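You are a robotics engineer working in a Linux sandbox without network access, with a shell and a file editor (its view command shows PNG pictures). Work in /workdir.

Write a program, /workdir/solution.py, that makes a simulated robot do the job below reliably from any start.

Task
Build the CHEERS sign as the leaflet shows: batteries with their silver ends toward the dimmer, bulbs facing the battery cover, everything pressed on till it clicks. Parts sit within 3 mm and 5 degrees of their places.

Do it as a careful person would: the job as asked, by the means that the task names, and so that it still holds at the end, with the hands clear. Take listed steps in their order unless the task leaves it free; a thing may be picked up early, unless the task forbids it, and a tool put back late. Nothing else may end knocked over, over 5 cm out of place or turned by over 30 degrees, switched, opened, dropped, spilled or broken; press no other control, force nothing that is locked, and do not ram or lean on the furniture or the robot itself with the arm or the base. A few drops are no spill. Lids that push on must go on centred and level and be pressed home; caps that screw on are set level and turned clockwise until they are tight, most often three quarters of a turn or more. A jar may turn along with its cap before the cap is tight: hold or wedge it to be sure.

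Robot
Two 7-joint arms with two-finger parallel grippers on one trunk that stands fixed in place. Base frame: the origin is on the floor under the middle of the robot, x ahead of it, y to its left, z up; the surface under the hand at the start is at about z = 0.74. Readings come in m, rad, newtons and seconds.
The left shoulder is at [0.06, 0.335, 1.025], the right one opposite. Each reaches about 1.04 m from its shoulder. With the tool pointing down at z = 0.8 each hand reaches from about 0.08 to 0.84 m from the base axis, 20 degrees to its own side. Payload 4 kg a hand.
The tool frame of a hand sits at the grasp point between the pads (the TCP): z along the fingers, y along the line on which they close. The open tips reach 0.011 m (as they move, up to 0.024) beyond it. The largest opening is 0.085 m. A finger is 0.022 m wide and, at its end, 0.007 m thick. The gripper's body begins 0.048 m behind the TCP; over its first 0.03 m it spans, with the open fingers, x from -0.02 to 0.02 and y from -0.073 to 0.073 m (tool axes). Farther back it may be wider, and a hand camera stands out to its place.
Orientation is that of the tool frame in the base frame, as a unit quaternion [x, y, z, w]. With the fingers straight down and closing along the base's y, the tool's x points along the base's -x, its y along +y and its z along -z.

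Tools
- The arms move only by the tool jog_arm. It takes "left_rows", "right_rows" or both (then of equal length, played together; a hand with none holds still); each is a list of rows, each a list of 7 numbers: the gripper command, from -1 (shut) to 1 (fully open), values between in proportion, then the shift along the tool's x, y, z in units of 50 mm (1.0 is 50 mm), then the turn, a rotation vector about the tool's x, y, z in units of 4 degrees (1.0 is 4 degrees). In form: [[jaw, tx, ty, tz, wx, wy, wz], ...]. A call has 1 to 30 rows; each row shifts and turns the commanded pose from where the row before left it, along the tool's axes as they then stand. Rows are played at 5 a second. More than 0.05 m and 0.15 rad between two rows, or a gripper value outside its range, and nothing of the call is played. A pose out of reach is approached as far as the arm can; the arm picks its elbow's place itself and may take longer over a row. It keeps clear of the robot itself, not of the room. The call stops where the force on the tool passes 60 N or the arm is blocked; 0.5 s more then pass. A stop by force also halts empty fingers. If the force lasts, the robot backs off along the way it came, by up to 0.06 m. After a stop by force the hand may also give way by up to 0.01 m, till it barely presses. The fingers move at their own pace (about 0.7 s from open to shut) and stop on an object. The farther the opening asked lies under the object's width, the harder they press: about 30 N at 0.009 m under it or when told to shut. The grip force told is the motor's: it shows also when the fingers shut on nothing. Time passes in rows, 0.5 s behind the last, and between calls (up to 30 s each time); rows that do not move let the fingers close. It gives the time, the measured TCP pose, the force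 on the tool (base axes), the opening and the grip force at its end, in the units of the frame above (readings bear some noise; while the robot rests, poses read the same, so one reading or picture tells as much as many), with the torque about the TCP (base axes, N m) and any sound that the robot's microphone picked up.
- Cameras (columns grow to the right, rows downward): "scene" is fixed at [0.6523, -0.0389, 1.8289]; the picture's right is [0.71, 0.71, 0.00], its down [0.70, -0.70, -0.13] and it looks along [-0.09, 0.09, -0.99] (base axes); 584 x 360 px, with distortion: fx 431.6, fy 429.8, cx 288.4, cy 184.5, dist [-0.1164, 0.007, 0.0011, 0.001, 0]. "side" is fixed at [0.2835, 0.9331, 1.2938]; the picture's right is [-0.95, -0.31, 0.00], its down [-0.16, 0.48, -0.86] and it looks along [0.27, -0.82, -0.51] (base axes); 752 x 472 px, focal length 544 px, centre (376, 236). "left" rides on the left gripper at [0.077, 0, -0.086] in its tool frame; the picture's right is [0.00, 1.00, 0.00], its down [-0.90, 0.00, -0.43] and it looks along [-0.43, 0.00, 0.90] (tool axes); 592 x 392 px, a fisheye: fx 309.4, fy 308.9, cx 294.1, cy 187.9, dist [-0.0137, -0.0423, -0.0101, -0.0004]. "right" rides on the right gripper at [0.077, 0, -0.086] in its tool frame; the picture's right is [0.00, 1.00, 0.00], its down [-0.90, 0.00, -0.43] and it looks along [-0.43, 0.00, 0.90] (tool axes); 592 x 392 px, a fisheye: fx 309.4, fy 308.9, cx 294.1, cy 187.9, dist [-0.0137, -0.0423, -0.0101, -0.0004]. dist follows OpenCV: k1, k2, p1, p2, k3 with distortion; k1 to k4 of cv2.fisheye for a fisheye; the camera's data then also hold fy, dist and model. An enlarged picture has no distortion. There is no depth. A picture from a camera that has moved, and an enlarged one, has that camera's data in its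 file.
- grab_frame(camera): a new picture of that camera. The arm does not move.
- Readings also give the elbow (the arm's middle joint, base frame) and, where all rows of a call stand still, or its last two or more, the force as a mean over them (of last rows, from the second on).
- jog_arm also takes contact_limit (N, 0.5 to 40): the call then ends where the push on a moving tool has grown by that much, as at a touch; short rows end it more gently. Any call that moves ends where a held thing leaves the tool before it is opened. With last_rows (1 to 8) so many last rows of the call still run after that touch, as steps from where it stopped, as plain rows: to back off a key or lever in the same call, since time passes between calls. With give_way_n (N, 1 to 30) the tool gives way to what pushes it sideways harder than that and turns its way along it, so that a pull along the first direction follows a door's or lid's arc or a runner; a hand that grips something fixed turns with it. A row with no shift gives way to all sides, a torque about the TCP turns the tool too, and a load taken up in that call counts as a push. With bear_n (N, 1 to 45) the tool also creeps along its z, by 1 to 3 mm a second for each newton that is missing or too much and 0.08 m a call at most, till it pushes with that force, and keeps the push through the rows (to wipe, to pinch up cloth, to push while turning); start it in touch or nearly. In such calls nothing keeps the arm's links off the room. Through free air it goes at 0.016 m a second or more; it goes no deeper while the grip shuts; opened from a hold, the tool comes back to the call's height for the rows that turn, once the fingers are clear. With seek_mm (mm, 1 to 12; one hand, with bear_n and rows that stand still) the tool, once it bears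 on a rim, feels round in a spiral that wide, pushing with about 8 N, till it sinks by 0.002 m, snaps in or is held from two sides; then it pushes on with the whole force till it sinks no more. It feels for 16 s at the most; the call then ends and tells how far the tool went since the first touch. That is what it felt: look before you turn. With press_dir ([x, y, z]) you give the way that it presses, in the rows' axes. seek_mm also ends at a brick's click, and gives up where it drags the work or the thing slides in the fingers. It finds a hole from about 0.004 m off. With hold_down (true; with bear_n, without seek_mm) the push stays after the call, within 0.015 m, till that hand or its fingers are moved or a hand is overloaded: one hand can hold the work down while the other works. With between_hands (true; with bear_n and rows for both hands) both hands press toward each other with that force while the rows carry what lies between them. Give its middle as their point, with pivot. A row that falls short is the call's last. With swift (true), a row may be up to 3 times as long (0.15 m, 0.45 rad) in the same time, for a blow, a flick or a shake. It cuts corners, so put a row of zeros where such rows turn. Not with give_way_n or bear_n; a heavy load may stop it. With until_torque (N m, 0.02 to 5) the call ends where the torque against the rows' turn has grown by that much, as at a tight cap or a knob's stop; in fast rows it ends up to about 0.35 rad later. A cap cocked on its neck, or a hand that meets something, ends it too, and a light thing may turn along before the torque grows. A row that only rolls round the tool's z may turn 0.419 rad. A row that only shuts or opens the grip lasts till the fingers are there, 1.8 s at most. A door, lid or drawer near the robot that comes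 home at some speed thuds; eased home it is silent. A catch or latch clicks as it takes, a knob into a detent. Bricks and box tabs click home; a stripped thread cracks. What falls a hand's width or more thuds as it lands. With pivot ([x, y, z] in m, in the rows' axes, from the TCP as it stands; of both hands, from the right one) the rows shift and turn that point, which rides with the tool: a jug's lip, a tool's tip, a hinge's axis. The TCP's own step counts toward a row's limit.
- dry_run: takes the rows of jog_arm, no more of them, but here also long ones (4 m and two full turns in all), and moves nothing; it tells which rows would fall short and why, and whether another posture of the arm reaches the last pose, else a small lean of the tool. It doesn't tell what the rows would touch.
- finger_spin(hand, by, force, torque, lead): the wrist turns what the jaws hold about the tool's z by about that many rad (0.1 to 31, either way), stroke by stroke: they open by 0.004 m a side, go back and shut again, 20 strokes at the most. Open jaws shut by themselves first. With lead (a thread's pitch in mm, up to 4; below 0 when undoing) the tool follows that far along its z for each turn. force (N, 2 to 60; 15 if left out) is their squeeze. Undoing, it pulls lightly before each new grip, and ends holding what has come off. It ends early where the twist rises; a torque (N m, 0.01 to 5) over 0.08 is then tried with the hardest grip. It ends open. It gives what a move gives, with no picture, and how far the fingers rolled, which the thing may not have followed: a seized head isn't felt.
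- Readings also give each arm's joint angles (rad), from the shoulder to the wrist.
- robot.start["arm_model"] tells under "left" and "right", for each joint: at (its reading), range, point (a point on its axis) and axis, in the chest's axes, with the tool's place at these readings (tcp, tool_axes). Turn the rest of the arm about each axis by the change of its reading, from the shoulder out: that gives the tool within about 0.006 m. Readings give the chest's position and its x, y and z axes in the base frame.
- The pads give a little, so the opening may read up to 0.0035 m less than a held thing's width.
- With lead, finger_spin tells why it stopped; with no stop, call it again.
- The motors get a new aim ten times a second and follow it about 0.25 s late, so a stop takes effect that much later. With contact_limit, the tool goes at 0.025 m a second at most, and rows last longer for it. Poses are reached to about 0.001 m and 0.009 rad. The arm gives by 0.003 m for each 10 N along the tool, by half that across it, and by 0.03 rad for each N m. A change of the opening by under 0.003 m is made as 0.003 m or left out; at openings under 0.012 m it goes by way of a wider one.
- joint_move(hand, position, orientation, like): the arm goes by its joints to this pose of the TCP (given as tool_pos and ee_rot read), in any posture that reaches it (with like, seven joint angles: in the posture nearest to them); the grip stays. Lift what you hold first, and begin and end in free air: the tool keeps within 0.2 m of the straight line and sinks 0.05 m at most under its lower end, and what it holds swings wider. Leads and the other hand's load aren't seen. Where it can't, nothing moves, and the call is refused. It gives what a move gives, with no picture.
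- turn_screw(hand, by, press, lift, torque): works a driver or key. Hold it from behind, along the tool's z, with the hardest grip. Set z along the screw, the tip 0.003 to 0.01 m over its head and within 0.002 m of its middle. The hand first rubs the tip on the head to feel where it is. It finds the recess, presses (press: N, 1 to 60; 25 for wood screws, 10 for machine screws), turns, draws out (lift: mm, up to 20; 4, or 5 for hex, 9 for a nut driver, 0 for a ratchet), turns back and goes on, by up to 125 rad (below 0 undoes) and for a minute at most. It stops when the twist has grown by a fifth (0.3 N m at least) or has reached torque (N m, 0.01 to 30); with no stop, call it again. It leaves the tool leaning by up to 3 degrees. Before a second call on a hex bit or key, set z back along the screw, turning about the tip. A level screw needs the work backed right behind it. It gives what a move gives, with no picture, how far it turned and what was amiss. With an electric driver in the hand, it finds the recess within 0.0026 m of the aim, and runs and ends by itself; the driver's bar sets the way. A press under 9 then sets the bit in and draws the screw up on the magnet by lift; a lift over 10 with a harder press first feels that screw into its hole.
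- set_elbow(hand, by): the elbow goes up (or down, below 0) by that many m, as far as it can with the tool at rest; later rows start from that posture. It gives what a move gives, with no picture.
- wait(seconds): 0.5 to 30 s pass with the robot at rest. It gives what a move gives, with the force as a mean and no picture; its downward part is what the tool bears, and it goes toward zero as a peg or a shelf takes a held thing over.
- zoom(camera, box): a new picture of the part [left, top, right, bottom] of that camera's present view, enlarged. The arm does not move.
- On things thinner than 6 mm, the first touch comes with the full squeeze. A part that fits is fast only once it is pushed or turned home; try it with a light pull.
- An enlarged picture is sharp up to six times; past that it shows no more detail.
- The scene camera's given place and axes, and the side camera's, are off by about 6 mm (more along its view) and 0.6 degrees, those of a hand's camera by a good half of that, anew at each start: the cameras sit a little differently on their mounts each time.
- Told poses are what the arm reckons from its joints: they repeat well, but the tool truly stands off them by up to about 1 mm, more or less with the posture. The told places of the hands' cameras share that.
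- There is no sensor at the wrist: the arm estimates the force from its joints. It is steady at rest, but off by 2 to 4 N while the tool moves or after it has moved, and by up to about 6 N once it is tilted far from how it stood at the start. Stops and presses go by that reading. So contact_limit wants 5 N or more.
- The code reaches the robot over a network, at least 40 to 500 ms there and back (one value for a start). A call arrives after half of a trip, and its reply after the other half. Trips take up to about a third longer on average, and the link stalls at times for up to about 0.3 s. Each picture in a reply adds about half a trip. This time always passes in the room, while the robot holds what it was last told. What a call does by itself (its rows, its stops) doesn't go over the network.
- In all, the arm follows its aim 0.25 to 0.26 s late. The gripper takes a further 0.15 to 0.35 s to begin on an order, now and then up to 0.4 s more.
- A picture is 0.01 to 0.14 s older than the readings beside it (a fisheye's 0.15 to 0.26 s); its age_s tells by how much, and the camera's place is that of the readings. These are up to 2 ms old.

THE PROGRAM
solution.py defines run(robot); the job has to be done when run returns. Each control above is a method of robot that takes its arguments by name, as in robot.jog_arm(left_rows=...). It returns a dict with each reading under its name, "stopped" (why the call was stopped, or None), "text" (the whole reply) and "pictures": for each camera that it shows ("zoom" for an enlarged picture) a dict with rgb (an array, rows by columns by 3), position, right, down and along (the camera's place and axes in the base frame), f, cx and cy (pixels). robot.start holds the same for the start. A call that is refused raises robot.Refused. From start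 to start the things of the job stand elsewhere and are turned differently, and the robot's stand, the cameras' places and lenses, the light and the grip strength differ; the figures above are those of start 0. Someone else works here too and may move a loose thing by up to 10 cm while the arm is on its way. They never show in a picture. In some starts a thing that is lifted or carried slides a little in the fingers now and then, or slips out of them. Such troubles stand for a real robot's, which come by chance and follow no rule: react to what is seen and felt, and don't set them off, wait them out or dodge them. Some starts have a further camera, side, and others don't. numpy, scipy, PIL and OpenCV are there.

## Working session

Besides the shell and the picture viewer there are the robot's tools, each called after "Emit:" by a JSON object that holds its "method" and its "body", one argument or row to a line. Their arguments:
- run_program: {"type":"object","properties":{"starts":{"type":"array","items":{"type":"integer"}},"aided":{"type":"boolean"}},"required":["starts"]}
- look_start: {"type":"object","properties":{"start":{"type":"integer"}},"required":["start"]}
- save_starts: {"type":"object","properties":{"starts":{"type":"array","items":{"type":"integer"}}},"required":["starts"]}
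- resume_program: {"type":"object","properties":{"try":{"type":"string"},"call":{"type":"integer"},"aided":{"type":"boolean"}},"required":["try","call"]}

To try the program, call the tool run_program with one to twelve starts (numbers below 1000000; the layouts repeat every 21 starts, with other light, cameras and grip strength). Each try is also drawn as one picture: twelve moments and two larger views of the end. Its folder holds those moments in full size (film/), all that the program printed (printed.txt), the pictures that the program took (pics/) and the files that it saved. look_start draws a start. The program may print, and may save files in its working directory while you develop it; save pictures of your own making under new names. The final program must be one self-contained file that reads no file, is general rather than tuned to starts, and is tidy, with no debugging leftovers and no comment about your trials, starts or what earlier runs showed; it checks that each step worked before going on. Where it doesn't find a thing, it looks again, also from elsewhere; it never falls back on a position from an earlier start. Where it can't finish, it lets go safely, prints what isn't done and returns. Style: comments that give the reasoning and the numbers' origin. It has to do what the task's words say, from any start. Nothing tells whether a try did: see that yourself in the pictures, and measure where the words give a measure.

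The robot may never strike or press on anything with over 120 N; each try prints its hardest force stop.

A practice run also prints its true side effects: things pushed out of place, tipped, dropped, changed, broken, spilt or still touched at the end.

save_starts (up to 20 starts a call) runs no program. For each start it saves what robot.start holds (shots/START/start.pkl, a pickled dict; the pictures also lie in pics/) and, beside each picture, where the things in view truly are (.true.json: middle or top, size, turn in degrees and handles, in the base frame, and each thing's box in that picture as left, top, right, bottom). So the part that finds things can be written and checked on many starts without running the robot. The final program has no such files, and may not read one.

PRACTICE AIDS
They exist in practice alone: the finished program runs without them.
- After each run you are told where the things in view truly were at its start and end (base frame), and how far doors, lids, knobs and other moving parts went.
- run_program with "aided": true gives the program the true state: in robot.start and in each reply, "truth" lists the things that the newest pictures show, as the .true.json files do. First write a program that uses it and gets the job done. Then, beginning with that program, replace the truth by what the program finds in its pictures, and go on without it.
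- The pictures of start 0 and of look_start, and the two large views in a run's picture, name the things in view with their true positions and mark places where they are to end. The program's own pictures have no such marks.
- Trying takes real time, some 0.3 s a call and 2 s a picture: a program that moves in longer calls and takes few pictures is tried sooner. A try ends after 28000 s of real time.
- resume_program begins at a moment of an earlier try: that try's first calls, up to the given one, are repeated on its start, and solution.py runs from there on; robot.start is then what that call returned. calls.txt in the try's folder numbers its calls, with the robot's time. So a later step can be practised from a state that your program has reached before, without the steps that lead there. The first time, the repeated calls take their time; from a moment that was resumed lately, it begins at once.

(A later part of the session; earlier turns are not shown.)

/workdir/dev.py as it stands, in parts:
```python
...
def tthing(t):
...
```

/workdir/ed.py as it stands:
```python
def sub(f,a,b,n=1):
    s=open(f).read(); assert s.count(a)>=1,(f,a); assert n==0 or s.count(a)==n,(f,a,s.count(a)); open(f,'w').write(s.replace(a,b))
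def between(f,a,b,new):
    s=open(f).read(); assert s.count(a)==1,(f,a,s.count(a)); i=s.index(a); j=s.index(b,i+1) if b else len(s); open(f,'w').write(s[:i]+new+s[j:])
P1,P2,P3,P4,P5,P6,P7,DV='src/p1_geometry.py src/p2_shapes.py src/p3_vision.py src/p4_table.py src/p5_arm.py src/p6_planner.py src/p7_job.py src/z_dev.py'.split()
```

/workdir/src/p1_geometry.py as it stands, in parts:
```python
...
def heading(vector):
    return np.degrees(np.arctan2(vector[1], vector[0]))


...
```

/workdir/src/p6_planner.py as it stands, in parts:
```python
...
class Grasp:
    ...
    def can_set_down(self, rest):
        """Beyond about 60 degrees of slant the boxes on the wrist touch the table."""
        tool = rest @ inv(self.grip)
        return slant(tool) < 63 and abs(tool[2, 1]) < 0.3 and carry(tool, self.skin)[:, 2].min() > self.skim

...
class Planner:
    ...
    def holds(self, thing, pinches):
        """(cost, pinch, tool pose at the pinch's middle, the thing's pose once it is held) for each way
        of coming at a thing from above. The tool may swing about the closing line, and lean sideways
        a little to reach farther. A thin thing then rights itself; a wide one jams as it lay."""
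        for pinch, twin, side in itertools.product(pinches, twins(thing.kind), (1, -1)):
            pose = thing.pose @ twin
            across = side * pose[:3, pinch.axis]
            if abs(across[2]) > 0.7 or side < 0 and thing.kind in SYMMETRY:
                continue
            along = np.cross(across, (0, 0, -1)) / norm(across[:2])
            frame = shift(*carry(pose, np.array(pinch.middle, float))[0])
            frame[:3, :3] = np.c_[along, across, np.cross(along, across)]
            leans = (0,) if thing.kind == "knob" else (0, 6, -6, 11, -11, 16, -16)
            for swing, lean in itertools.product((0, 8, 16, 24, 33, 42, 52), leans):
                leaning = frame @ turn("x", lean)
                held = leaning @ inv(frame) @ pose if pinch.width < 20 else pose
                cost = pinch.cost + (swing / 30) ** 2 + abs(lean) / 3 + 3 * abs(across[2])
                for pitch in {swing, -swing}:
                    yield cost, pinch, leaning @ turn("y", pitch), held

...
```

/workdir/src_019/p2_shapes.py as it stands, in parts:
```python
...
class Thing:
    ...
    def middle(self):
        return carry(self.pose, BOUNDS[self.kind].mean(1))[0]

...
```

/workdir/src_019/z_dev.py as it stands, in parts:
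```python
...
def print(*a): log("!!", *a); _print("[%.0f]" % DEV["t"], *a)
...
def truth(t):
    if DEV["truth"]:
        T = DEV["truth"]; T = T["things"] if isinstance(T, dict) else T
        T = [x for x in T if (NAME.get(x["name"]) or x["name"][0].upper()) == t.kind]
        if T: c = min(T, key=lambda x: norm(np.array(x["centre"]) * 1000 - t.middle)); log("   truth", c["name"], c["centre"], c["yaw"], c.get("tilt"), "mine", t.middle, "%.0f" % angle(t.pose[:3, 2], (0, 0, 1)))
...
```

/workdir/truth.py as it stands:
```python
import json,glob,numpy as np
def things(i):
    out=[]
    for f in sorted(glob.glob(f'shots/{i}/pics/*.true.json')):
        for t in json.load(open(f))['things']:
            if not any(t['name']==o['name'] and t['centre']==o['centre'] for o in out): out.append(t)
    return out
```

```bash
cd /workdir && cat src/p7*; cat t17.py
```

```text
# ------------------------------------------------------------------------------------------
# The job.
# ------------------------------------------------------------------------------------------

# The leaflet's steps in their order: each part with its seat in the base's frame. A battery's
# z, its silver end, points along the base's x to the dimmer; the figures' -y faces the cover.
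STEPS = [*[("battery", shift(*holder, BASE_TOP + 11) @ turn("y", 90)) for holder in HOLDERS],
         ("cover", shift(*HOLDERS[1], BASE_TOP)),
         ("knob", shift(*DIMMER, BASE_TOP)),
         *[(kind, shift(*socket, BASE_TOP))
           for kind, socket in zip(["shamrock", *"CHEERS", "shamrock"], SOCKETS)]]


class Job:
    ZOOM = [134, 10, 454, 330]   # the fisheye's middle: 70 degrees wide, the fingers at the bottom
    TOUCH = 6                    # N; the force reading wanders by 2 to 4 N in a move
    # How high above its seat a part that is out of line comes to rest: on the holder's dividers,
    # on the holder itself, on the shaft, or (a figure) on the pins.
    RIMS = {"battery": 15, "cover": 19, "knob": 11}

    def __init__(self, robot):
        self.robot = robot
        self.arms = [Arm(robot, side) for side in ("left", "right")]
        self.table = Table(kind for kind, _ in STEPS)
        self.planner = Planner(self.arms, self.table)
        self.held = None      # the grasp, while a thing is in a hand
        self.looks = 0        # since the base was last seen whole
        self.unfound = set()  # kinds that have been looked for in vain

    # ---- Getting about ---------------------------------------------------------------------

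    def outline(self, arm):
        """The points of a hand and its load, and the relief that they have to stay above."""
        if self.held and self.held.arm is arm:
            return self.held.laden_skin, self.planner.airspace(self.held.thing)
        return gripper_skin(round(arm.opening), 0), self.planner.airspace()

    def go(self, arm, joints):
        if abs(arm.joints - joints).max() > 0.02:
            self.rise(arm)
            for stop in self.planner.way(arm, joints, *self.outline(arm)):
                reply = arm.swing(stop)
                self.check_hold()
                if reply["stopped"]:
                    raise Setback(reply["stopped"])

    def travel(self, arm, joints):
        """One arm works at a time; the other is parked first."""
        other = self.planner.other(arm)
        if abs(other.joints - Planner.PARKED).max() > 0.2:
            self.go(other, Planner.PARKED)
        self.go(arm, joints)

    def rise(self, arm, at_least=0.0):
        """Straight up, till the hand is above everything near it."""
        points, airspace = self.outline(arm)
        height = max(at_least, 20 - airspace.clearance(arm.pose, points))
        if height > 3:
            arm.jog(raised(arm.pose, min(height, 130)), 12)

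    def lower(self, arm, goal, expected=0):
        """Sideways to above a pose, then slowly down till it is reached or something is touched,
        as is expected below the given height. Returns how far above the pose the tool stopped."""
        height = arm.pose[2, 3] - goal[2, 3]
        arm.jog(raised(goal, height), 10)
        for _ in range(6):
            # A long descent strays by up to 1.5, so it is aimed again shortly before the end.
            stop = 25 if height > 40 else 0
            reply = arm.jog(raised(goal, stop), 2.5, contact_limit=self.TOUCH)
            before, height = height, arm.pose[2, 3] - goal[2, 3]
            # A stray force reading also stops the tool, but doesn't keep it from going on.
            if (height < expected or before - height < 4) if reply["stopped"] else not stop:
                break
        self.check_hold()
        return height

    # ---- Looking ---------------------------------------------------------------------------

    def picture(self, arm):
        arm.note(self.robot.wait(seconds=0.5))   # a picture is up to 0.26 s older than its pose
        self.check_hold()
        picture = self.robot.zoom(camera=arm.side, box=self.ZOOM)["pictures"]["zoom"]
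        return View(picture, arm.pose, arm.mount, arm.solids(False) + self.planner.other(arm).solids(True))

    def look(self, arm):
        """Take a picture, and bring the base, the load and the loose things up to date by it."""
        view = self.picture(arm)
        # Glare can also hide the base, so a view doesn't count against one that has just found it.
        self.looks += 1
        if not self.table.follow_base(view) and self.looks > 3:
            self.rise(arm)
            self.locate_base(arm)
            raise Setback("the base did not look as expected, and has been located anew")
        if self.held and self.held.thing.kind != "knob":   # which is too pale to be made out there
            self.measure_grip(view)
        self.table.update(view)
        return view

    def visit(self, arm, point, distance, yaw=0, look_ahead=0):
        """Go to where a point is seen, if there is such a place. yaw counts from the wrist's
        easiest position, in which the camera is on the far side of the hand."""
        bearing = heading(np.subtract(point, arm.shoulder))
        joints = self.planner.viewpoint(arm, point, distance, bearing + 180 + yaw, look_ahead)
        if joints is not None:
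            self.travel(arm, joints)
            if arm.opening < 85 and not self.held:
                arm.set_opening(85)   # so that the fingers hide less
        return joints is not None

    def locate_base(self, arm):
        """Find the base from high above, starting with the middle of the space before the robot."""
        for x, y in ((580, 150), (580, 0), (580, 300), (480, 150), (680, 150), (580, -150)):
            if self.visit(arm, (x, y, TABLE_Z), 480, look_ahead=-5):
                view = self.picture(arm)
                if self.table.find_base(view):
                    self.looks = 0
                    return view
        raise Setback("the base is not to be seen")

    def calibrate(self, arm):
        """A hand's camera sits some 4 mm and 0.4 degrees off its told pose. Views of the base
        from opposite sides, slants and distances tell that error from the base's own place."""
        views, base = [self.locate_base(arm)], self.table.base
        point = base.middle + (0, np.clip(arm.shoulder[1] - base.middle[1], -130, 130), 0)
        for yaw, look_ahead in ((-75, 25), (0, -15), (75, 25)):
            if self.visit(arm, point, 210, yaw, look_ahead):
                views.append(self.picture(arm))
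        before = base.pose, arm.mount.pose
        adjust(views, self.table.things, [Freedom(base, shift(*base.middle), (10, 10, 0, 0, 0, 3)),
                                          Freedom(arm.mount, arm.mount.pose, (4, 4, 6, 0.4, 0.4, 0.4))],
               (12, 8, 5, 3, 1.5, 1))
        if min(view.judge(base, self.table.things)[1] for view in views) < Table.LIKELY:
            base.pose, arm.mount.pose = before
            raise Setback("the views of the base don't agree")

    def find_leaflet(self):
        """It is of interest only as the one tall thing near the parts."""
        arm, base = self.arms[0], self.table.base
        for behind, distance, look_ahead in ((190, 430, -35), (240, 480, -45), (130, 380, -25)):
            views = [self.picture(arm) for side in (-50, 50)
                     if self.visit(arm, base.middle + (behind, side, 0), distance, 0, look_ahead)]
            if leaflet := len(views) == 2 and sighted_leaflet(*views, base):
                return self.table.things.append(leaflet)
        print("No leaflet is to be seen behind the base.")

    def survey(self, round_):
        """Where to look, from how far and with what yaw, to see all of the table. Each further
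        round does it from nearer and from other sides."""
        spots = [(140, 0), (140, 340), (-130, 340), (-130, 0), (-130, -340), (140, -340)]
        if round_:
            spots = [(x * (-1) ** row, 440 - 220 * row) for row in range(5) for x in (190, 0, -190)]
        return [(self.table.base.middle + (x, y, 0), 320 if round_ else 400, (0, 60, -60)[round_ % 3])
                for x, y in spots]

    def nearer_first(self, point):
        return sorted(self.arms, key=lambda arm: norm(point - arm.shoulder))

    def inspect(self, point, distance, yaw=0):
        for arm in self.nearer_first(point):
            if self.visit(arm, point, distance, yaw, look_ahead=-10 if point[0] > 620 else 5):
                return self.look(arm)
        return None

    def identify(self, thing):
        """Look squarely at a figure's face, or down on a battery, to learn which way round it is."""
        standing = thing.kind in FIGURES and abs(thing.pose[2, 1]) < 0.5
        for arm, yaw in itertools.product(self.nearer_first(thing.middle), (0, 180, 30, 210)):
            yaw += heading(thing.pose[:3, 1]) - heading(thing.middle - arm.shoulder)
            if self.visit(arm, thing.middle, 220, yaw, look_ahead=55 * standing):
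                self.look(arm)
            if thing.sided or thing not in self.table.things:
                return
        raise Setback(f"it can't be seen which way round the {thing.kind} is")

    def examine(self, kind, place):
        """Look at a place from three sides, to make out a part that may lie there in any pose."""
        for arm in self.nearer_first(place):
            views = [self.look(arm) for yaw, look_ahead in ((-70, 22), (70, 22), (0, -8))
                     if self.visit(arm, place, 230, yaw, look_ahead)]
            if len(views) > 1:
                return self.table.reconstruct(views, kind, place)

    def search(self, kind, rounds, done):
        """Look for a part till done() holds: round where it was last seen, then everywhere. After
        each stage, whatever has its colour and was not made out is examined."""
        stages = [self.survey(round_) for round_ in range(rounds)]
        if kind in self.table.last_seen:
            point = np.r_[self.table.last_seen.pop(kind)[:2], TABLE_Z]
            stages[:0] = [[(point, 330, 0)], [(point, 380, 80)]]
        for stage in stages:
            self.table.puzzles = []
            for sight in stage:
                self.inspect(*sight)
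                if done():
                    return True
            places = [thing.middle for thing in self.table.loose(kind) if thing.match < Table.SURE]
            places += [place for colour, place in self.table.puzzles if colour == COLOURS[kind]]
            for _ in range(3):
                if places:
                    self.examine(kind, places[0])
                    places = [place for place in places if norm(place - places[0]) > 60]
                    if done():
                        return True
        return False

    def take_stock(self):
        """A part whose place isn't known could be knocked over, or have another put on top of it."""
        for kind in self.table.lacking():
            if kind in self.table.lacking() and kind not in self.unfound:
                if not self.search(kind, 2, lambda: kind not in self.table.lacking()):
                    self.unfound.add(kind)
        self.unfound &= set(self.table.lacking())

    # ---- Holding ---------------------------------------------------------------------------

    def check_hold(self):
        """The fingers close further once a thing has slipped out."""
        grasp = self.held
        if grasp:
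            grasp.thing.pose = grasp.arm.pose @ grasp.grip
            if grasp.arm.width < grasp.pinch.width - 8 and not grasp.arm.clicked:
                self.table.forget(grasp.thing)
                self.held = self.table.carried = None
                grasp.arm.set_opening(85)
                raise Setback(f"the {grasp.thing.kind} has slipped out of the fingers")

    def measure_grip(self, view):
        """The pads fix a thing across them, but it can slide down between them. One picture tells
        such a slide badly, so it is believed only where it fits much better."""
        grasp, things = self.held, self.table.things
        thing, tool = grasp.thing, grasp.arm.pose
        before, fall, fits = thing.pose, tool[:3, :3] @ (tool[2, :3] * (-1, 0, -1)), []
        for slide in (0, 4, 8, 13, 19, 26, 33, 40):
            thing.pose = shift(*slide * fall) @ before
            frame = shift(*thing.middle - tool[:3, 3]) @ tool
            miss = adjust([view], things, [Freedom(thing, frame, (3, 1, min(slide, 1), 0.3, 0.3, 0.3))],
                          (5, 3, 1.5, 1))
            fits.append((miss * (1.3 if slide else 1), slide, thing.pose))
            if miss < 0.5:
                break
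        _, slide, thing.pose = min(fits, key=lambda fit: fit[0])
        grasp.grip = inv(tool) @ thing.pose
        # In a long slide a thing may also swing, which the camera can't see from where it is.
        if slide > 10 or view.judge(thing, things)[1] < Table.LIKELY:
            grasp.trusted = False

    def take(self, grasp):
        arm, thing = grasp.arm, grasp.thing
        place, planned = thing.middle, thing.pose
        self.travel(arm, grasp.joints)
        arm.set_opening(max(grasp.opening, 60))   # so that the fingers hide less
        view = self.look(arm)
        # It may have been moved, or have been taken for something else from afar.
        thing = min(self.table.loose(thing.kind), key=lambda it: norm(it.middle - place), default=None)
        if thing is None or norm(thing.middle - place) > 12:
            raise Setback(f"the {grasp.thing.kind} is not where it was")
        if not thing.examined and min(thing.match, view.judge(thing, self.table.things)[1]) < 0.75:
            thing.match = min(thing.match, 0.75)
            return self.examine(thing.kind, thing.middle)
        grasp.thing = thing
        self.planner.refresh(grasp, planned)
        arm.set_opening(grasp.opening)
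        thing.examined = False
        if self.lower(arm, grasp.tool) > 2:
            raise Setback(f"the fingers met something on their way to the {thing.kind}")
        grasp.grip = shift(*(inv(arm.pose) @ grasp.tool)[:3, 3] * (1, 0, 1)) @ grasp.grip
        arm.set_opening(0)
        if abs(arm.width - grasp.pinch.width) > 4.5:
            arm.set_opening(grasp.opening)
            raise Setback(f"the fingers did not close on the {thing.kind} as they should")
        # From here on a touch ends each descent, so the tips may come right down to the table.
        self.held, self.table.carried, grasp.skim, arm.clicked = grasp, thing, -2.5, False
        thing.match, thing.askew = 1, False
        self.rise(arm, Planner.HOVER)
        self.check_hold()

    def let_go(self):
        grasp, arm = self.held, self.held.arm
        grasp.thing.pose = arm.pose @ grasp.grip
        arm.set_opening(grasp.opening)
        self.held = self.table.carried = None
        self.rise(arm, Planner.HOVER)

    def set_down(self, move):
        grasp, arm = move.grasp, move.grasp.arm
        self.travel(arm, move.joints)
        self.look(arm)
        others, airspace, _ = self.planner.surroundings(grasp.thing, 1)
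        if not (self.planner.placings(grasp, [move.target], others, airspace, False)
                and others.clearance(move.target, thing_skin(grasp.thing.kind)) > -5):
            raise Setback("the spot is taken, or the part has slid too far in the fingers")
        # An early touch is either something on that spot or, if it comes again, the table itself
        # under a part that hangs lower than is thought.
        if self.lower(arm, raised(move.target @ inv(grasp.grip), -4), 6) > 9 and grasp.trusted:
            grasp.trusted = False
            raise Setback(f"the {grasp.thing.kind} met something above the table")
        self.let_go()
        grasp.thing.pose = move.target

    def unload(self):
        """Put the load on any free spot, or else gently on whatever is under it."""
        grasp = self.held
        if move := self.planner.onward(grasp, None):
            return self.set_down(move)
        self.check_hold()
        self.lower(grasp.arm, raised(grasp.arm.pose, TABLE_Z - grasp.thing.bottom))
        self.let_go()

    def fit(self, move, seat):
        """Line the held part up with its seat by pictures that show both, and press it home."""
        grasp, arm, base = move.grasp, move.grasp.arm, self.table.base
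        thing, rim = grasp.thing, self.RIMS.get(grasp.thing.kind, 10)
        seat = min((seat @ twin for twin in twins(thing.kind)),
                   key=lambda pose: norm(untwist(inv(base.pose @ pose) @ move.target)[3:]))

        def aim():
            self.look(arm)
            if not grasp.can_fit(base.pose @ seat):
                raise Setback(f"the {thing.kind} has slid too far in the fingers")
            return base.pose @ seat @ inv(grasp.grip)

        self.travel(arm, move.joints)
        self.lower(arm, raised(aim(), rim + 8))
        for attempt in range(3):
            goal = aim()
            height = self.lower(arm, goal, rim + 2)
            # Pushed down on one end, a battery or the cover would only swing in the fingers.
            if height < (rim - 3 if thing.kind in ("battery", "cover") else rim + 8):
                if not arm.clicked and (height > rim - 3 or attempt):
                    arm.press(25, seek_mm=3 + attempt)
                arm.press(25 + 5 * attempt)
            if arm.clicked:
                self.let_go()
                return self.table.fix(thing, seat)
            self.check_hold()
            arm.jog(raised(arm.pose, max(goal[2, 3] + rim + 8 - arm.pose[2, 3], 5)), 5)
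        grasp.trusted, thing.sided = False, 0   # so that it is put down, looked at and grasped anew
        raise Setback(f"the {thing.kind} does not click home")

    def confirm(self, thing, arm):
        """A click tells that a part is fast; a picture has to show that it is so in its own place."""
        for yaw in (None, 0, 70, -70):
            view = self.look(arm) if yaw is None else self.inspect(thing.middle, 240, yaw)
            if view:
                middle = thing.middle
                adjust([view], self.table.things, [sliding(thing, 2, 2)], (5, 3, 1.5, 1))
                there = view.judge(thing, self.table.things)[1] > 0.5 and norm(thing.middle - middle) < 3
                self.table.carry_fitted()
                if there:
                    return
        raise Setback(f"the {thing.kind} has clicked, but is not seen in its place")

    # ---- The steps -------------------------------------------------------------------------

    def persist(self, action, tries):
        """Repeat an action, drawing back after each setback, till it goes through."""
        for left in reversed(range(tries)):
            try:
                return action()
            except (Setback, self.robot.Refused) as setback:
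                print(f"Setback: {setback}")
                if not left:
                    raise
                for arm in self.arms:
                    self.rise(arm)

    def build(self, kind, seat):
        """Bring one part to its seat, by as many moves as that takes."""
        planner = self.planner
        planner.spoilt_tools, planner.spoilt_spots = [], []

        def advance():
            for _ in range(12):
                if not self.held:
                    self.take_stock()
                goal = self.table.base.pose @ seat
                if self.held:
                    move = planner.onward(self.held, goal if self.held.thing.kind == kind else None)
                    if move is None:
                        self.unload()
                    elif move.final:
                        self.fit(move, seat)
                        return move.grasp
                    else:
                        with self.noting(planner.spoilt_spots, move.target[:2, 3]):
                            self.set_down(move)
                elif (move := planner.plan(kind, goal)) is None:
                    if not self.search(kind, 4, lambda: planner.plan(kind, goal)):
                        raise Impasse(f"no {kind} is to be seen where it can be taken")
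                elif move.final and not move.grasp.thing.sided:
                    self.identify(move.grasp.thing)
                else:
                    with self.noting(planner.spoilt_tools, move.grasp.tool):
                        self.take(move.grasp)
            raise Setback(f"the {kind} comes no nearer to its place")

        grasp = self.persist(advance, 14)
        self.persist(lambda: self.confirm(grasp.thing, grasp.arm), 3)

    @contextmanager
    def noting(self, spoilt, item):
        """Put an item on a list if there is a setback."""
        try:
            yield
        except (Setback, self.robot.Refused):
            spoilt.append(item)
            raise

    def prepare(self):
        for arm in reversed(self.arms):
            self.persist(lambda: self.calibrate(arm), 3)
        self.persist(self.find_leaflet, 3)
        for sight in self.survey(0):
            self.persist(lambda: self.inspect(*sight), 3)

    def clear_away(self):
        """Leave nothing in the fingers, and take both hands away."""
        if self.held:
            self.unload()
        for arm in self.arms:
            self.go(arm, Planner.PARKED)


def run(robot):
    job, to_do = Job(robot), list(STEPS)
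    try:
        job.prepare()
        while to_do:
            job.build(*to_do[0])
            to_do.pop(0)
    except (Setback, Impasse, robot.Refused) as reason:
        print(f"Giving up, as {reason}. Not done: " + ", ".join(kind for kind, _ in to_do))
    with suppress(Setback, robot.Refused):
        job.persist(job.clear_away, 3)
from dev import *
class R: pass
r=R(); r.start=pickle.load(open('shots/2/start.pkl','rb'))
arms=[Arm(r,'left'),Arm(r,'right')]
for a in arms: a.joints=Planner.PARKED
for kind in sys.argv[1:]:
  seat=next(s for k,s in STEPS if k==kind)
  for x in (800,830,860,890):
    out=''
    for yaw in range(0,360 if kind in FIGURES else 180 if kind!='knob' else 1,30 if kind not in FIGURES else 45):
        tb=Table(k for k,_ in STEPS); tb.base=Thing('base',shift(605,150,740)@turn('z',-90)); tb.things=[tb.base,Thing(kind,shift(x,0,740)@turn('z',yaw)@RESTS[kind][kind in FIGURES])]
        pl=Planner(arms,tb); t0=time.time(); m=pl.plan(kind,tb.base.pose@seat)
        out+=' %d:%s'%(yaw,'%d/%.0f/%g(%.0fs)'%(PINCHES[kind].index(m.grasp.pinch),slant(m.grasp.tool),(m.grasp.opening-m.grasp.pinch.width)/2,time.time()-t0) if m else 'FAIL')
    print(kind,x,'r %.0f'%np.hypot(x-60,330),out,flush=True)
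```

```bash
cd /workdir && export OMP_NUM_THREADS=1; cat lay.py | head -30; cat src/z_dev.py; cat lg.py; ls shots | tr '\n' ' '
```

```text
from stats import *
from truth import things
ims=[]
COL={YELLOW:(0,200,255),GREEN:(60,180,60),BLUE:(200,80,40),BLACK:(30,30,30),BROWN:(50,80,120),CREAM:(255,255,255),SILVER:(170,170,170),TAN:(120,170,220),BRASS:(60,180,230),HIDDEN:(90,90,90)}
for i in range(20):
    im=np.full((380,620,3),205,np.uint8)
    f=lambda P:np.c_[(760-P[:,1])/2,(1000-P[:,0])/2].round().astype(np.int32)
    for t in sorted(things(i),key=lambda t:t['name'] not in('sign base','cell rest')):
        if t['name']=='leaflet':
            T=shift(*np.array(t['centre'])*1000)@turn('z',t['yaw']); s=np.array(t['size'])*500
            cv2.polylines(im,[cv2.convexHull(f(carry(T,block((-s[0],s[0]),(-s[1],s[1]),(0,)))))],True,(0,0,255)); continue
        n,T=tpose(t)
        for col,V in SHAPES[n]: cv2.fillConvexPoly(im,cv2.convexHull(f(carry(T,V))),COL[col])
    for sy in(330,-330): cv2.circle(im,tuple(f(np.array([[60,sy]]))[0].tolist()),725//2,(255,0,255))
    cv2.putText(im,str(i),(5,20),0,0.7,(0,0,0),2); ims.append(im)
for k in range(2): cv2.imwrite(f'v/lay{k}.png',np.vstack([np.hstack(ims[10*k+2*r:10*k+2*r+2]) for r in range(5)]))


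# ======================= development only =======================
import pickle, time, traceback, functools
np.set_printoptions(precision=1, suppress=True, linewidth=200)
DEV = {"n": 0, "t": 0, "truth": None, "job": None}
NAME={'battery':'battery','battery cover':'cover','dimmer knob':'knob','shamrock':'shamrock','sign base':'base','cell rest':'rest','leaflet':'leaflet'}
def desc(t):
    up = t.pose[2, :3]
    yaw = heading(t.pose[:3, 2] if t.kind == 'battery' else t.pose[:3, 0])
    return "%s %s yaw %.1f up %s" % (t.kind, t.middle, yaw, np.array2string(up, precision=2))
LOG = open("log.txt", "w"); _print = print
def log(*a): _print("[%6.1f]" % DEV["t"], *a, flush=True, file=LOG)
def print(*a): log("!!", *a); _print("[%.0f]" % DEV["t"], *a)
class Spy:
    def __init__(s, r): s.r = r; s.start = r.start; s.Refused = r.Refused
    def __getattr__(s, name):
        f = getattr(s.r, name)
        def g(**kw):
            try: o = f(**kw)
            except s.Refused as e: log("      ~ refused", name, str(e)[:100]); raise
            DEV["t"] = o.get("time_s", DEV["t"])
            if name == "zoom": DEV["pic"] = o["pictures"]["zoom"]; DEV["truth"] = o.get("truth")
            extra = [l.replace("the force on the tool changed by as much as was asked","touch").replace("; the commanded pose now lies on the row's line, as far along as the tool got","")[:170] for l in o["text"].split("\n") if l and not l.startswith(("left_", "right_", "chest", "time_s", "left joints", "right joints")) and name != "zoom" and not l.startswith("truth")]
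            if extra and name != "wait": log("      ~", name, {k: v for k, v in kw.items() if k in ("contact_limit", "bear_n", "seek_mm")}, " / ".join(extra))
            return o
        return g
def wrap(cls, name):
    def deco(h):
        f = getattr(cls, name)
        setattr(cls, name, lambda *a, **k: h(f, *a, **k))
    return deco
@wrap(Job, "picture")
def _(f, job, arm):
    v = f(job, arm); DEV["n"] += 1; v.n = DEV["n"]
    g = job.held
    ok, jpg = cv2.imencode(".png", DEV["pic"]["rgb"])
    pickle.dump(dict(pic={**DEV["pic"], "rgb": None}, png=jpg, mount=arm.mount.pose, side=arm.side, tool=arm.pose, width=arm.width,
                     blinds=arm.solids(False) + job.planner.other(arm).solids(True), truth=DEV["truth"],
                     things=[(t.kind, t.pose, t.seat) for t in job.table.things],
                     held=g and (job.table.things.index(g.thing), g.grip, PINCHES[g.thing.kind][0].middle if g.pinch not in PINCHES[g.thing.kind] else g.pinch.middle)), open("v%03d.pkl" % v.n, "wb"))
    return v
@wrap(Table, "update")
def _(f, tb, v):
    before = {t: t.pose for t in tb.things}; t0 = time.process_time()
    f(tb, v)
    for t in before:
        if t not in tb.things: log("   v%d  - lost" % v.n, desc(t))
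        elif t.seat is None and t.kind != 'base' and norm(t.middle - Thing(t.kind, before[t]).middle) > 3: log("   v%d  * moved" % v.n, desc(t), t.middle - Thing(t.kind, before[t]).middle)
    for t in tb.things:
        if t not in before: log("   v%d  + new" % v.n, desc(t), "%.2f %.2f" % v.judge(t, tb.things))
@wrap(Table, "follow_base")
def _(f, tb, v):
    b = tb.base.pose; r = f(tb, v); d = untwist(inv(b) @ tb.base.pose); j = v.judge(tb.base, tb.things)
    if not r or norm(d[:2]) > 2.5 or (j[0] > 0.08 and j[1] < 0.7): log("   v%d  base" % v.n, r, d, "%.2f %.2f" % j)
    return r
@wrap(Job, "calibrate")
def _(f, job, arm):
    f(job, arm); log("calibrated", arm.side, np.array2string(untwist(inv(shift(77,0,-86)@turn('y',-25.45)@turn('z',90))@arm.mount.pose), precision=2), desc(job.table.base))
@wrap(Job, "find_leaflet")
def _(f, job):
    f(job); t = job.table.things[-1]; log("leaflet", t.pose[:3, 3], heading(t.pose[:3, 0]))
@wrap(Job, "measure_grip")
def _(f, job, v):
    g = job.held; m = np.array(g.pinch.middle, float); a = g.grip
    f(job, v)
    log("   v%d  grip" % v.n, carry(g.grip, m)[0], "d", carry(g.grip, m)[0] - carry(a, m)[0], untwist(g.grip @ inv(a))[3:], "%.2f %.2f" % v.judge(g.thing, job.table.things), "w %.1f" % g.arm.width, "" if g.trusted else "UNTRUSTED")
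@wrap(Job, "take")
def _(f, job, g):
    log("TAKE", g.arm.side, desc(g.thing), "pinch", PINCHES[g.thing.kind].index(g.pinch), "slant %.0f lean %.0f open %.0f" % (slant(g.tool), np.degrees(np.arcsin(g.tool[2, 1])), g.opening))
    f(job, g)
@wrap(Job, "set_down")
def _(f, job, m):
    log(" PUT", desc(Thing(m.grasp.thing.kind, m.target))); f(job, m)
@wrap(Job, "fit")
def _(f, job, m, seat):
    log(" FIT", m.grasp.thing.kind); f(job, m, seat)
@wrap(Job, "lower")
def _(f, job, arm, goal, *a):
    r = f(job, arm, goal, *a); log("      lower h %.1f" % r, arm.clicked, "err", (arm.pose - goal)[:2, 3], untwist(arm.pose @ inv(goal))[3:]); DEV["goal"] = goal; return r
@wrap(Arm, "press")
def _(f, arm, force, **k):
    r = f(arm, force, **k); log("      press", force, k, arm.clicked, (arm.pose - DEV["goal"])[:3, 3]); return r
@wrap(Job, "confirm")
def _(f, job, t, arm):
    n = DEV["n"]; f(job, t, arm); log("   confirmed", t.kind, "after", DEV["n"] - n)
    truth(t)
@wrap(Job, "identify")
def _(f, job, t):
    log("IDENTIFY", desc(t)); f(job, t)
@wrap(Job, "search")
def _(f, job, k, r, d):
    log("SEARCH", k, r); x = f(job, k, r, d); log("   search ->", x); return x
@wrap(Job, "examine")
def _(f, job, k, p):
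    log("EXAMINE", k, p, "from v%d" % (DEV["n"] + 1)); f(job, k, p)
    for t in job.table.loose():
        if t.examined and norm(t.middle - p) < 90:
            log("   ->", desc(t), "%.2f" % t.match, "askew", t.askew); truth(t)
def truth(t):
    if DEV["truth"]:
        T = DEV["truth"]; T = T["things"] if isinstance(T, dict) else T
        T = [x for x in T if (NAME.get(x["name"]) or x["name"][0].upper()) == t.kind]
        if T: c = min(T, key=lambda x: norm(np.array(x["centre"]) * 1000 - t.middle)); log("   truth", c["name"], c["centre"], c["yaw"], c.get("tilt"), "mine", t.middle, "%.0f" % angle(t.pose[:3, 2], (0, 0, 1)))
_run = run
def run(robot):
    try: _run(Spy(robot))
    except Exception: traceback.print_exc(file=__import__("sys").stdout)
    print("END pictures", DEV["n"])
import sys,re,glob
# compact log: python lg.py RUN [t0 t1] [all]
for d in sorted(glob.glob(f'runs/{sys.argv[1]}*')):
    print('==',d); t0,t1=(float(sys.argv[2]),float(sys.argv[3])) if len(sys.argv)>3 else (0,1e9)
    for l in open(d+'/log.txt'):
        m=re.match(r'\[\s*([\d.]+)\]',l)
        if not m or not t0<=float(m[1])<=t1: continue
        if 'all' not in sys.argv:
            if re.search(r'confirmed \w+ after 1$|truth|touch$|heard: snap$|FIT|calibrated|leaflet \[',l.strip()): continue
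            m=re.search(r'lower h (\S+) \w+ err \[\s*(\S+)\s+(\S+?)\s*\]',l)
            if m and abs(float(m[2]))<1.6 and abs(float(m[3]))<1.6 and float(m[1])<6.5: continue
            m=re.search(r'press 25 \{\} True \[\s*(\S+)\s+(\S+)',l)
            if m and abs(float(m[1]))<2 and abs(float(m[2]))<2: continue
            m=re.search(r'grip .* d \[(.*?)\] \[(.*?)\] (\S+) (\S+)',l)
            if m and max(abs(float(x)) for x in m[1].split())<1.6 and max(abs(float(x)) for x in m[2].split())<2.5 and float(m[4])>.55: continue
            m=re.search(r'base True \[(.*?)\] (\S+) (\S+)',l)
            if m and max(abs(float(x)) for x in m[1].split())<4.5 and float(m[3])>.58: continue
            m=re.search(r'\+ new .* (\S+)$',l)
            if m and float(m[1])>.8 and int(re.search(r'v(\d+)',l)[1])<=16: continue
            if 'short' in sys.argv and (re.search(r'TAKE .* pinch [01] slant \d+ lean -?0 open (28|45|36|61|32)',l) or 'PUT' in l): continue
        l=re.sub(r' +',' ',l.strip()).replace('up [ 0. 1. -0.03]','down').replace('up [-0. 1. -0.03]','down').replace('up [0. 0. 1.]','std').replace('up [-1. 0. 0.]','').replace('up [-1. 0. -0.]','')
        print(l[:170])
0 1 10 11 12 13 14 15 16 17 18 19 2 3 4 5 6 7 8 9 
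```

```bash
cd /workdir && export OMP_NUM_THREADS=1; cat t3.py; cat t7.py; cat dev.py
```

```text
from dev import *
import truth
ORDER=[("battery",shift(x,y,37)@turn('y',90)) for x,y in HOLDERS]+[("cover",shift(*HOLDERS[1],26)),("knob",shift(*DIMMER,26))]+[(k,shift(*s,26)) for k,s in zip(["shamrock",*"CHEERS","shamrock"],SOCKETS)]
class R: pass
def sim(i,verbose=False,jit=0):
    r=R(); r.start=pickle.load(open(f'shots/{i}/start.pkl','rb'))
    arms=[Arm(r,'left'),Arm(r,'right')]; tb=Table(k for k,_ in STEPS); tb.things=[tthing(t) for t in truth.things(i)]
    for t in tb.things:
        if t.kind in FIGURES: t.pose=raised(t.pose,740-carry(t.pose,CORNERS[t.kind])[:,2].min())
    tb.base=next((t for t in tb.things if t.kind=='base'),None)
    if tb.base is None:
        tb.base=Thing('base',shift(605,150,740)@turn('z',-90)); tb.things+=[tb.base,Thing('rest',shift(715,150,740)@turn('z',-90))]
    if jit:
        rng=np.random.default_rng(jit+i)
        for t in tb.loose():
            for _ in range(20):
                a=rng.uniform(0,6.28); P=shift(*(t.middle+rng.uniform(0,100)*np.array([np.cos(a),np.sin(a),0])))@turn('z',rng.uniform(-40,40))@shift(*-t.middle)@t.pose
                if Relief([o for o in tb.things if o is not t],1).clearance(P,thing_skin(t.kind))>-3 and rng.random()<.3 and P[0,3]<tb.base.pose[0,3]+230: t.pose=P; break
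    pl=Planner(arms,tb)
    for a in arms: a.joints=pl.PARKED
    out=[];t0=time.time();tmax=0;trav=0;nl=0
    for kind,seat in ORDER:
        s=kind[:3]+':'
        for n in range(6):
            t1=time.time(); m=pl.plan(kind,tb.base.pose@seat); tmax=max(tmax,time.time()-t1)
            if m is None: s+='FAIL'; break
            g=m.grasp; a=g.arm; o=pl.other(a)
            try:
                w=[o.joints]+pl.way(o,pl.PARKED,gripper_skin(85,0),pl.airspace()); o.joints=pl.PARKED; trav+=abs(np.diff(w,axis=0)).max(1).sum()
                w=[a.joints]+pl.way(a,g.joints,g.skin,pl.airspace()); a.joints=g.joints; trav+=abs(np.diff(w,axis=0)).max(1).sum(); nl+=len(w)-1
                w=[a.joints]+pl.way(a,m.joints,g.laden_skin,pl.airspace(g.thing)); a.joints=m.joints; trav+=abs(np.diff(w,axis=0)).max(1).sum(); nl+=len(w)-1
            except Setback:
                s+='NOWAY'; print('noway',kind,a.side,'o',o.joints,'a',a.joints,'pick',g.joints,'put',m.joints,'\n',o.chain(o.joints)[1][0][[3,6,9]].round().tolist(),a.chain(a.joints)[1][0][[3,6,9]].round().tolist(),tb.base.pose[:2,3])
                return
            lean=np.degrees(np.arcsin(abs(g.tool[2,1])))
            s+=('' if g.thing.kind==kind else '('+g.thing.kind+')')+a.side[0].upper()+str(PINCHES[g.thing.kind].index(g.pinch))+('/%d'%round(lean) if lean>3 else '')+{7:'',5:'t',3.5:'T',2.5:'TT'}.get((g.opening-g.pinch.width)/2,'')
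            if verbose: print(kind,a.side,g.pinch,'slant',round(slant(g.tool)),round(slant(m.target@inv(g.grip))),g.thing.middle,Thing(g.thing.kind,m.target).middle,g.joints,m.joints)
            g.thing.pose=m.target
            if m.final: g.thing.seat=seat; break
        out.append(s)
    print(i,' '.join(out),'| %.0fs max %.1f trav %.0f legs %d'%(time.time()-t0,tmax,trav/.33,nl),flush=True)
if __name__=='__main__':
    for i in eval(sys.argv[1]): sim(i,len(sys.argv)>2 and sys.argv[2]=='v',int(sys.argv[3]) if len(sys.argv)>3 else 0)
from dev import *
import truth
JJ=[]
def cmp(tb,T):
    miss=[];used=set();errs=[]
    for t in T:
        if t.kind in('leaflet',): continue
        c=[x for x in tb.things if x.kind==t.kind and norm(x.middle-t.middle)<12]
        if not c: miss.append(desc(t)); continue
        x=c[0]; used.add(x)
        if t.kind=='battery': a=angle(x.pose[:3,2],t.pose[:3,2])
        else: a=min(norm(untwist(inv(x.pose@w)@t.pose)[3:]) for w in twins(t.kind))
        JJ.append(x.sided) if x.kind in REVERSALS and x.sided==0 and print('unsided',desc(x)) else 0; errs.append((norm((x.middle-t.middle)),a))
        if a>6 or errs[-1][0]>5: print('    OFF',desc(x),'true',desc(t))
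    for m in miss: print('    MISS',m)
    for x in tb.things:
        if x not in used and x.kind!='leaflet': print('    FALSE',desc(x))
    print('    err max',np.max(errs,0),'mean',np.mean(errs,0))
if __name__=='__main__':
  for s in eval(sys.argv[1]):
    vs,T=load008(s); T=[tthing(t) for t in truth.things(s)]; tb=Table(k for k,_ in STEPS); t0=time.time()
    ok=tb.find_base(vs[0]); b=next(t for t in T if t.kind=='base')
    print(s,ok,untwist(inv(b.pose)@tb.base.pose),'%.1f'%(time.time()-t0),)
    t0=time.time(); lf=sighted_leaflet(vs[8],vs[9],tb.base); tl=[t for t in T if t.kind=='leaflet']
    0 and print('    leaflet',lf and (lf.pose[:2,3],heading(lf.pose[:3,0])),tl and (tl[0].pose[:2,3],heading(tl[0].pose[:3,0])),'%.1f'%(time.time()-t0))
    if lf: tb.things.append(lf)
    t0=time.time()
    for v in vs[10:]:
        before=list(tb.things); tb.follow_base(v); tb.update(v)
        for t in before:
            if t not in tb.things: print('    v%d lost'%v.n,desc(t),np.round(v.judge(t,tb.things+[t]),2))
    print('    t %.1f'%(time.time()-t0)); cmp(tb,T)
import pickle, json, time, sys, glob
exec(''.join(open(f).read() for f in sorted(glob.glob('src/p[1-9]_*.py'))))
np.set_printoptions(precision=2,suppress=True,linewidth=170)
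NAME={'battery':'battery','battery cover':'cover','dimmer knob':'knob','shamrock':'shamrock','sign base':'base','cell rest':'rest','leaflet':'leaflet'}
def tthing(t):
    n=NAME.get(t['name']) or t['name'][0].upper()
    T=shift(*np.array(t['centre'])*1000)@turn('z',t['yaw'])
    if n=='leaflet': return Thing(n,shift(t['centre'][0]*1000,t['centre'][1]*1000,740)@turn('z',t['yaw'])@shift(y=-96))
    if n in FIGURES and t['tilt']>45: T=T@turn('x',t['tilt'])
    if n=='battery': T=T@turn('y',90)
    else: T=T@shift(z=-t['size'][2]*500)
    if n=='base': T[2,3]=740
    return Thing(n,T)
def overlay(view,things,scale=1):
    im=np.clip(view.rgb*190,0,255).astype(np.uint8)[:,:,::-1].copy()
    im=cv2.resize(im,None,fx=scale,fy=scale,interpolation=cv2.INTER_CUBIC)
    d=view.drawing(things)
    for m,col in((view.blind,(255,0,255)),(d[0]==UNKNOWN,(255,128,0))):
        cs,_=cv2.findContours(m.astype(np.uint8),cv2.RETR_LIST,cv2.CHAIN_APPROX_NONE)
        cv2.drawContours(im,[c*scale for c in cs],-1,col,1)
    for t in things:
        P,N,C=view.rim(t,things,d); px=view.pixels(P,t.pose); e=view.edges(px,N,C,3)
        for p,x in zip(px,e): cv2.circle(im,tuple(np.round((p+.5)*scale-.5).astype(int).tolist()),1 if scale>1 else 0,(0,255,0) if abs(x)<1.5 else (0,0,255),-1)
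    return im
PAL=np.array([(200,200,200),(0,220,255),(0,170,0),(255,60,0),(0,0,0),(30,70,120),(255,255,255),(130,130,130),(140,190,230),(0,150,200),(255,0,255)],np.uint8)
def blinds_for(T,w): return [carry(T,block(*b)) for b in finger_boxes(w,fingertip(w))+hand_boxes(w,fingertip(w))[:3]]
def loadv(run,n):
    d=pickle.load(open(glob.glob(f'runs/{run}*/v{n:03d}.pkl')[0],'rb'))
    pic=dict(d['pic']); pic['rgb']=cv2.imdecode(d['png'],cv2.IMREAD_COLOR)
    v=View(pic,d['tool'],Mount(d['mount'] if abs(d['mount'][0,3])>40 else NOM@d['mount']),d['blinds']); v.raw=pic['rgb']; v.d=d; v.n=n
    v.things=[Thing(*t) for t in d['things']]
    return v
def desc(t):
    up = t.pose[2, :3]
    yaw = heading(t.pose[:3, 2] if t.kind == 'battery' else t.pose[:3, 0])
    return "%s %s yaw %.1f up %s" % (t.kind, t.middle, yaw, np.array2string(up, precision=2))
def grid(ims,cols,out,width=None):
    if width: ims=[cv2.resize(i,(width,int(width*i.shape[0]/i.shape[1])),interpolation=cv2.INTER_AREA) for i in ims]
    while len(ims)%cols: ims=ims+[np.zeros_like(ims[0])]
    cv2.imwrite(out,np.vstack([np.hstack(ims[i:i+cols]) for i in range(0,len(ims),cols)]))
def load008(s,ns=range(1,17)):
    M=pickle.load(open('mounts008.pkl','rb'))[s]; mounts={k:Mount(NOM@p) for k,p in M.items()}; vs=[]
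    for n in ns:
        d=pickle.load(open(f'runs/008_start{s}/v{n:03d}.pkl','rb'))
        pic=dict(d['pic']); pic['rgb']=cv2.imdecode(d['png'],cv2.IMREAD_COLOR)
        v=View(pic,d['tool'],mounts[d['side']],d['blinds']); v.raw=pic['rgb']; v.d=d; v.n=n; vs.append(v)
    return vs,[Thing(*t) for t in d['things']]
ST=[1,2,3,4,6,7,8,9,10,11,12]
CN='TABLE YELLOW GREEN BLUE BLACK BROWN CREAM GREY TAN BRASS UNKNOWN'.split()
NOM=shift(77,0,-86)@turn('y',-25.45)@turn('z',90)
```

```bash
cd /workdir && export OMP_NUM_THREADS=1; python - <<'E'
from dev import *
import truth
for i in range(20):
    T=[tthing(t) for t in truth.things(i)]
    b=[t for t in T if t.kind=='base']; c=[t for t in T if t.kind=='cover']
    print(i, b[0].middle[:2] if b else None, [(t.middle[:2].round(),round(heading(t.pose[:3,0])), round(min(np.hypot(t.middle[0]-60,t.middle[1]-s) for s in (330,-330)))) for t in c])
E
```

```text
0 [555. 150.] [(array([729.,  32.]), 100, 732)]
1 [555. 100.] [(array([778.,  92.]), -76, 756)]
2 [555. 150.] [(array([730., 150.]), -90, 694)]
3 [555. 100.] [(array([757., 263.]), 92, 700)]
4 [605. 150.] [(array([805., 216.]), -108, 754)]
5 None [(array([824., 102.]), -89, 797)]
6 [555. 150.] [(array([743., 151.]), -113, 706)]
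7 [605. 100.] [(array([812.,  71.]), 62, 795)]
8 [555. 250.] [(array([762., 291.]), -103, 703)]
9 [555. 250.] [(array([730., 286.]), -86, 671)]
10 [605. 150.] [(array([800.,  56.]), 77, 789)]
11 [555. 250.] [(array([724., 280.]), -86, 666)]
12 [605. 100.] [(array([768., 166.]), -86, 727)]
13 [555. 200.] [(array([709., 135.]), -88, 678)]
14 [605. 250.] [(array([813., 308.]), -86, 753)]
15 [555. 100.] [(array([745.,  98.]), -66, 723)]
16 [605. 150.] [(array([782., 199.]), -94, 734)]
17 [555. 250.] [(array([728., 233.]), -78, 675)]
18 [605.  50.] [(array([771.,  72.]), -83, 756)]
19 [605. 100.] [(array([783., 131.]), -87, 750)]
```

```bash
cd /workdir && export OMP_NUM_THREADS=1; timeout 500 python t17.py cover
```

```text
cover 800 r 810  0:0/17/7(0s) 30:0/17/7(0s) 60:0/33/7(0s) 90:1/33/7(0s) 120:0/33/7(0s) 150:0/17/7(0s)
cover 830 r 838  0:0/33/7(0s) 30:0/33/7(0s) 60:0/33/7(0s) 90:FAIL 120:0/33/7(0s) 150:0/33/7(0s)
cover 860 r 865  0:0/33/7(0s) 30:0/33/7(0s) 60:0/42/7(0s) 90:FAIL 120:0/42/7(0s) 150:0/33/7(0s)
cover 890 r 893  0:0/42/7(0s) 30:0/42/7(0s) 60:2/42/7(0s) 90:FAIL 120:2/42/7(0s) 150:0/42/7(0s)
```

```bash
cd /workdir && export OMP_NUM_THREADS=1; python - <<'E'
from ed import *
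sub(P6,'''            leans = (0,) if thing.kind == "knob" else (0, 6, -6, 11, -11, 16, -16)
            for swing, lean in itertools.product((0, 8, 16, 24, 33, 42, 52), leans):
''','''            most = {"knob": 0, "cover": 28}.get(thing.kind, 16)
            leans = [lean for lean in (0, 6, -6, 11, -11, 16, -16, 22, -22, 28, -28) if abs(lean) <= most]
            for swing, lean in itertools.product((0, 8, 16, 24, 33, 42, 52), leans):
''')
sub(P6,"abs(tool[2, 1]) < 0.3 and","abs(tool[2, 1]) < 0.5 and")
E
timeout 500 python t17.py cover; timeout 400 python t3.py "range(0,20)"
```

```text
cover 800 r 810  0:0/17/7(0s) 30:0/17/7(0s) 60:0/33/7(0s) 90:1/33/7(0s) 120:0/33/7(0s) 150:0/17/7(0s)
cover 830 r 838  0:0/33/7(0s) 30:0/33/7(0s) 60:0/33/7(0s) 90:FAIL 120:0/33/7(0s) 150:0/33/7(0s)
cover 860 r 865  0:0/33/7(0s) 30:0/33/7(0s) 60:0/42/7(0s) 90:FAIL 120:0/42/7(0s) 150:0/33/7(0s)
cover 890 r 893  0:0/42/7(0s) 30:0/42/7(0s) 60:2/42/7(0s) 90:FAIL 120:2/42/7(0s) 150:0/42/7(0s)
0 bat:L0 bat:L0 bat:R6/6TTL0 cov:L0 kno:L0 sha:R1L0 C:R1L0 H:L1L1L0 E:R1L0 E:L1L1L0 R:L1L0 S:L1L1R0 sha:R1L0 | 12s max 5.2 trav 304 legs 79
1 bat:L0 bat:L0 bat:R0/6 cov:L0 kno:L0 sha:R1L0 C:L1L0 H:L1L0 E:L1L0 E:R1L0 R:L1R0 S:L1R0 sha:R1R1L0 | 6s max 0.8 trav 279 legs 77
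2 bat:L0 bat:L0 bat:L0 cov:L0 kno:L0 sha:R1L0 C:R1L1L0 H:L1L0 E:L1L0 E:R1L1L0 R:L1L0 S:L1/6tL1R0 sha:R1L0 | 6s max 0.6 trav 318 legs 90
3 bat:L0 bat:L0 bat:R0R0 cov:L0 kno:R0 sha:R1L0 C:R1R1L0 H:L1L1L0 E:L1L1L0 E:R1L1R0 R:L1L1R0 S:L1L1R0 sha:R1L0 | 8s max 0.5 trav 347 legs 81
4 bat:L0 bat:L0 bat:L2tL0 cov:L0/6 kno:L0 sha:R1L0 C:R1L0 H:L1L0 E:L1L0 E:R1R1L0 R:L1L0 S:L1L1R0 sha:R1R0 | 7s max 0.9 trav 277 legs 86
5 bat:L0 bat:L0 bat:L0 cov:L2/11L0 kno:L0 sha:R1L0 C:R1L1L0 H:L1L1L0 E:L1/6L1L0 E:R1R1L0 R:L3L1R0 S:L1L1R0 sha:R1R0 | 8s max 0.9 trav 316 legs 91
6 bat:L0 bat:R0 bat:R0 cov:L0 kno:R0 sha:R1L0 C:R1L1L0 H:L1L1L0 E:L1L0 E:L1L1L0 R:L1L0 S:L1L1R0 sha:L1L1R0 | 7s max 0.6 trav 325 legs 84
7 bat:L0 bat:L0 bat:R0 cov:R0R0 kno:R0 sha:L1L0 C:R1R1L0 H:L1L0 E:L1L1L0 E:R1L1R0 R:L1L0 S:L1L1R0 sha:L1R1R0 | 7s max 0.4 trav 324 legs 100
8 bat:L0 bat:L0 bat:L2L0 cov:L0 kno:L0 sha:R1L0 C:R1L0 H:L1L0 E:L1L0 E:R1R1L0 R:L1L1L0 S:L1L1L0 sha:L1L1R0 | 7s max 0.6 trav 265 legs 85
9 bat:L0/6 bat:L0 bat:L6tL0 cov:L0 kno:L0 sha:R1L0 C:R1L1L0 H:L1L0 E:L1L0 E:R1L0 R:L1L1L0 S:L1L0 sha:R1R1L0 | 7s max 1.2 trav 311 legs 87
10 bat:L0 bat:L0 bat:R0 cov:R0L0 kno:R0 sha:R1L0 C:R1L1L0 H:R1L1L0 E:R1L1L0 E:L1L1L0 R:L1L0 S:L1L1R0 sha:R1L0 | 7s max 0.4 trav 338 legs 88
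11 bat:L0 bat:L0 bat:R0 cov:L0 kno:L0 sha:R1L0 C:R1L0 H:L1L0 E:R1L0 E:L1L0 R:L1/6L1L0 S:L2tL1L0 sha:R2TR0 | 9s max 1.3 trav 279 legs 86
12 bat:L0 bat:L0 bat:R0 cov:L0 kno:R0 sha:R1L0 C:R1L1L0 H:L1L1L0 E:L1L0 E:R1R1L0 R:L1L1R0 S:L1R0 sha:L1R0 | 7s max 0.6 trav 336 legs 84
13 bat:L0 bat:R0 bat:L0L0 cov:L0 kno:R0 sha:R1L0 C:R1L1L0 H:L1L0 E:L1L0 E:L1L1L0 R:L1L1L0 S:L1L0 sha:R1L0 | 7s max 0.6 trav 303 legs 91
14 bat:L0/6 bat:L3L0 bat:L6tL0 cov:L0/6 kno:L0 sha:R1L0 C:R1L0 H:L2tL1tL1L1L0 E:L1L0 E:L1L1L0 R:L1L1L0 S:L1L0 sha:R1L1R0 | 10s max 1.6 trav 342 legs 95
15 bat:R0 bat:L0 bat:L0 cov:L0 kno:R0 sha:R1L1L0 C:R1L0 H:L1L1L0 E:L1L0 E:R1R1L0 R:L1tR0 S:L1L1R0 sha:R1R1L0 | 8s max 0.5 trav 315 legs 82
16 bat:L0 bat:R0 bat:L0 cov:L0/6 kno:L0 sha:L1L0 C:R1L0 H:L1L1L0 E:R1L0 E:L1L1L0 R:L1L0 S:L1R1L0 sha:R1L0 | 6s max 0.6 trav 306 legs 79
17 bat:L0 bat:L0 bat:L0 cov:L0 kno:L0 sha:L1L1L0 C:R1L0 H:L1L0 E:L1L0 E:L1L0 R:L1L1L0 S:L1L0 sha:R1R1L0 | 7s max 0.7 trav 281 legs 91
18 bat:L0 bat:R0 bat:R6tL0 cov:L0/6 kno:R0 sha:R1L0 C:R1L0 H:L2tR1L0 E:L1L0 E:R1L0 R:L1L1R0 S:L1R0 sha:R1R0 | 8s max 1.4 trav 306 legs 79
19 bat:L0 bat:L0 bat:R0R0 cov:L0/6 kno:R0 sha:R1L0 C:R1L0 H:L1L1L0 E:L1L0 E:R1L0 R:L1L0 S:L1R0 sha:R1R0 | 6s max 0.4 trav 304 legs 75
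```

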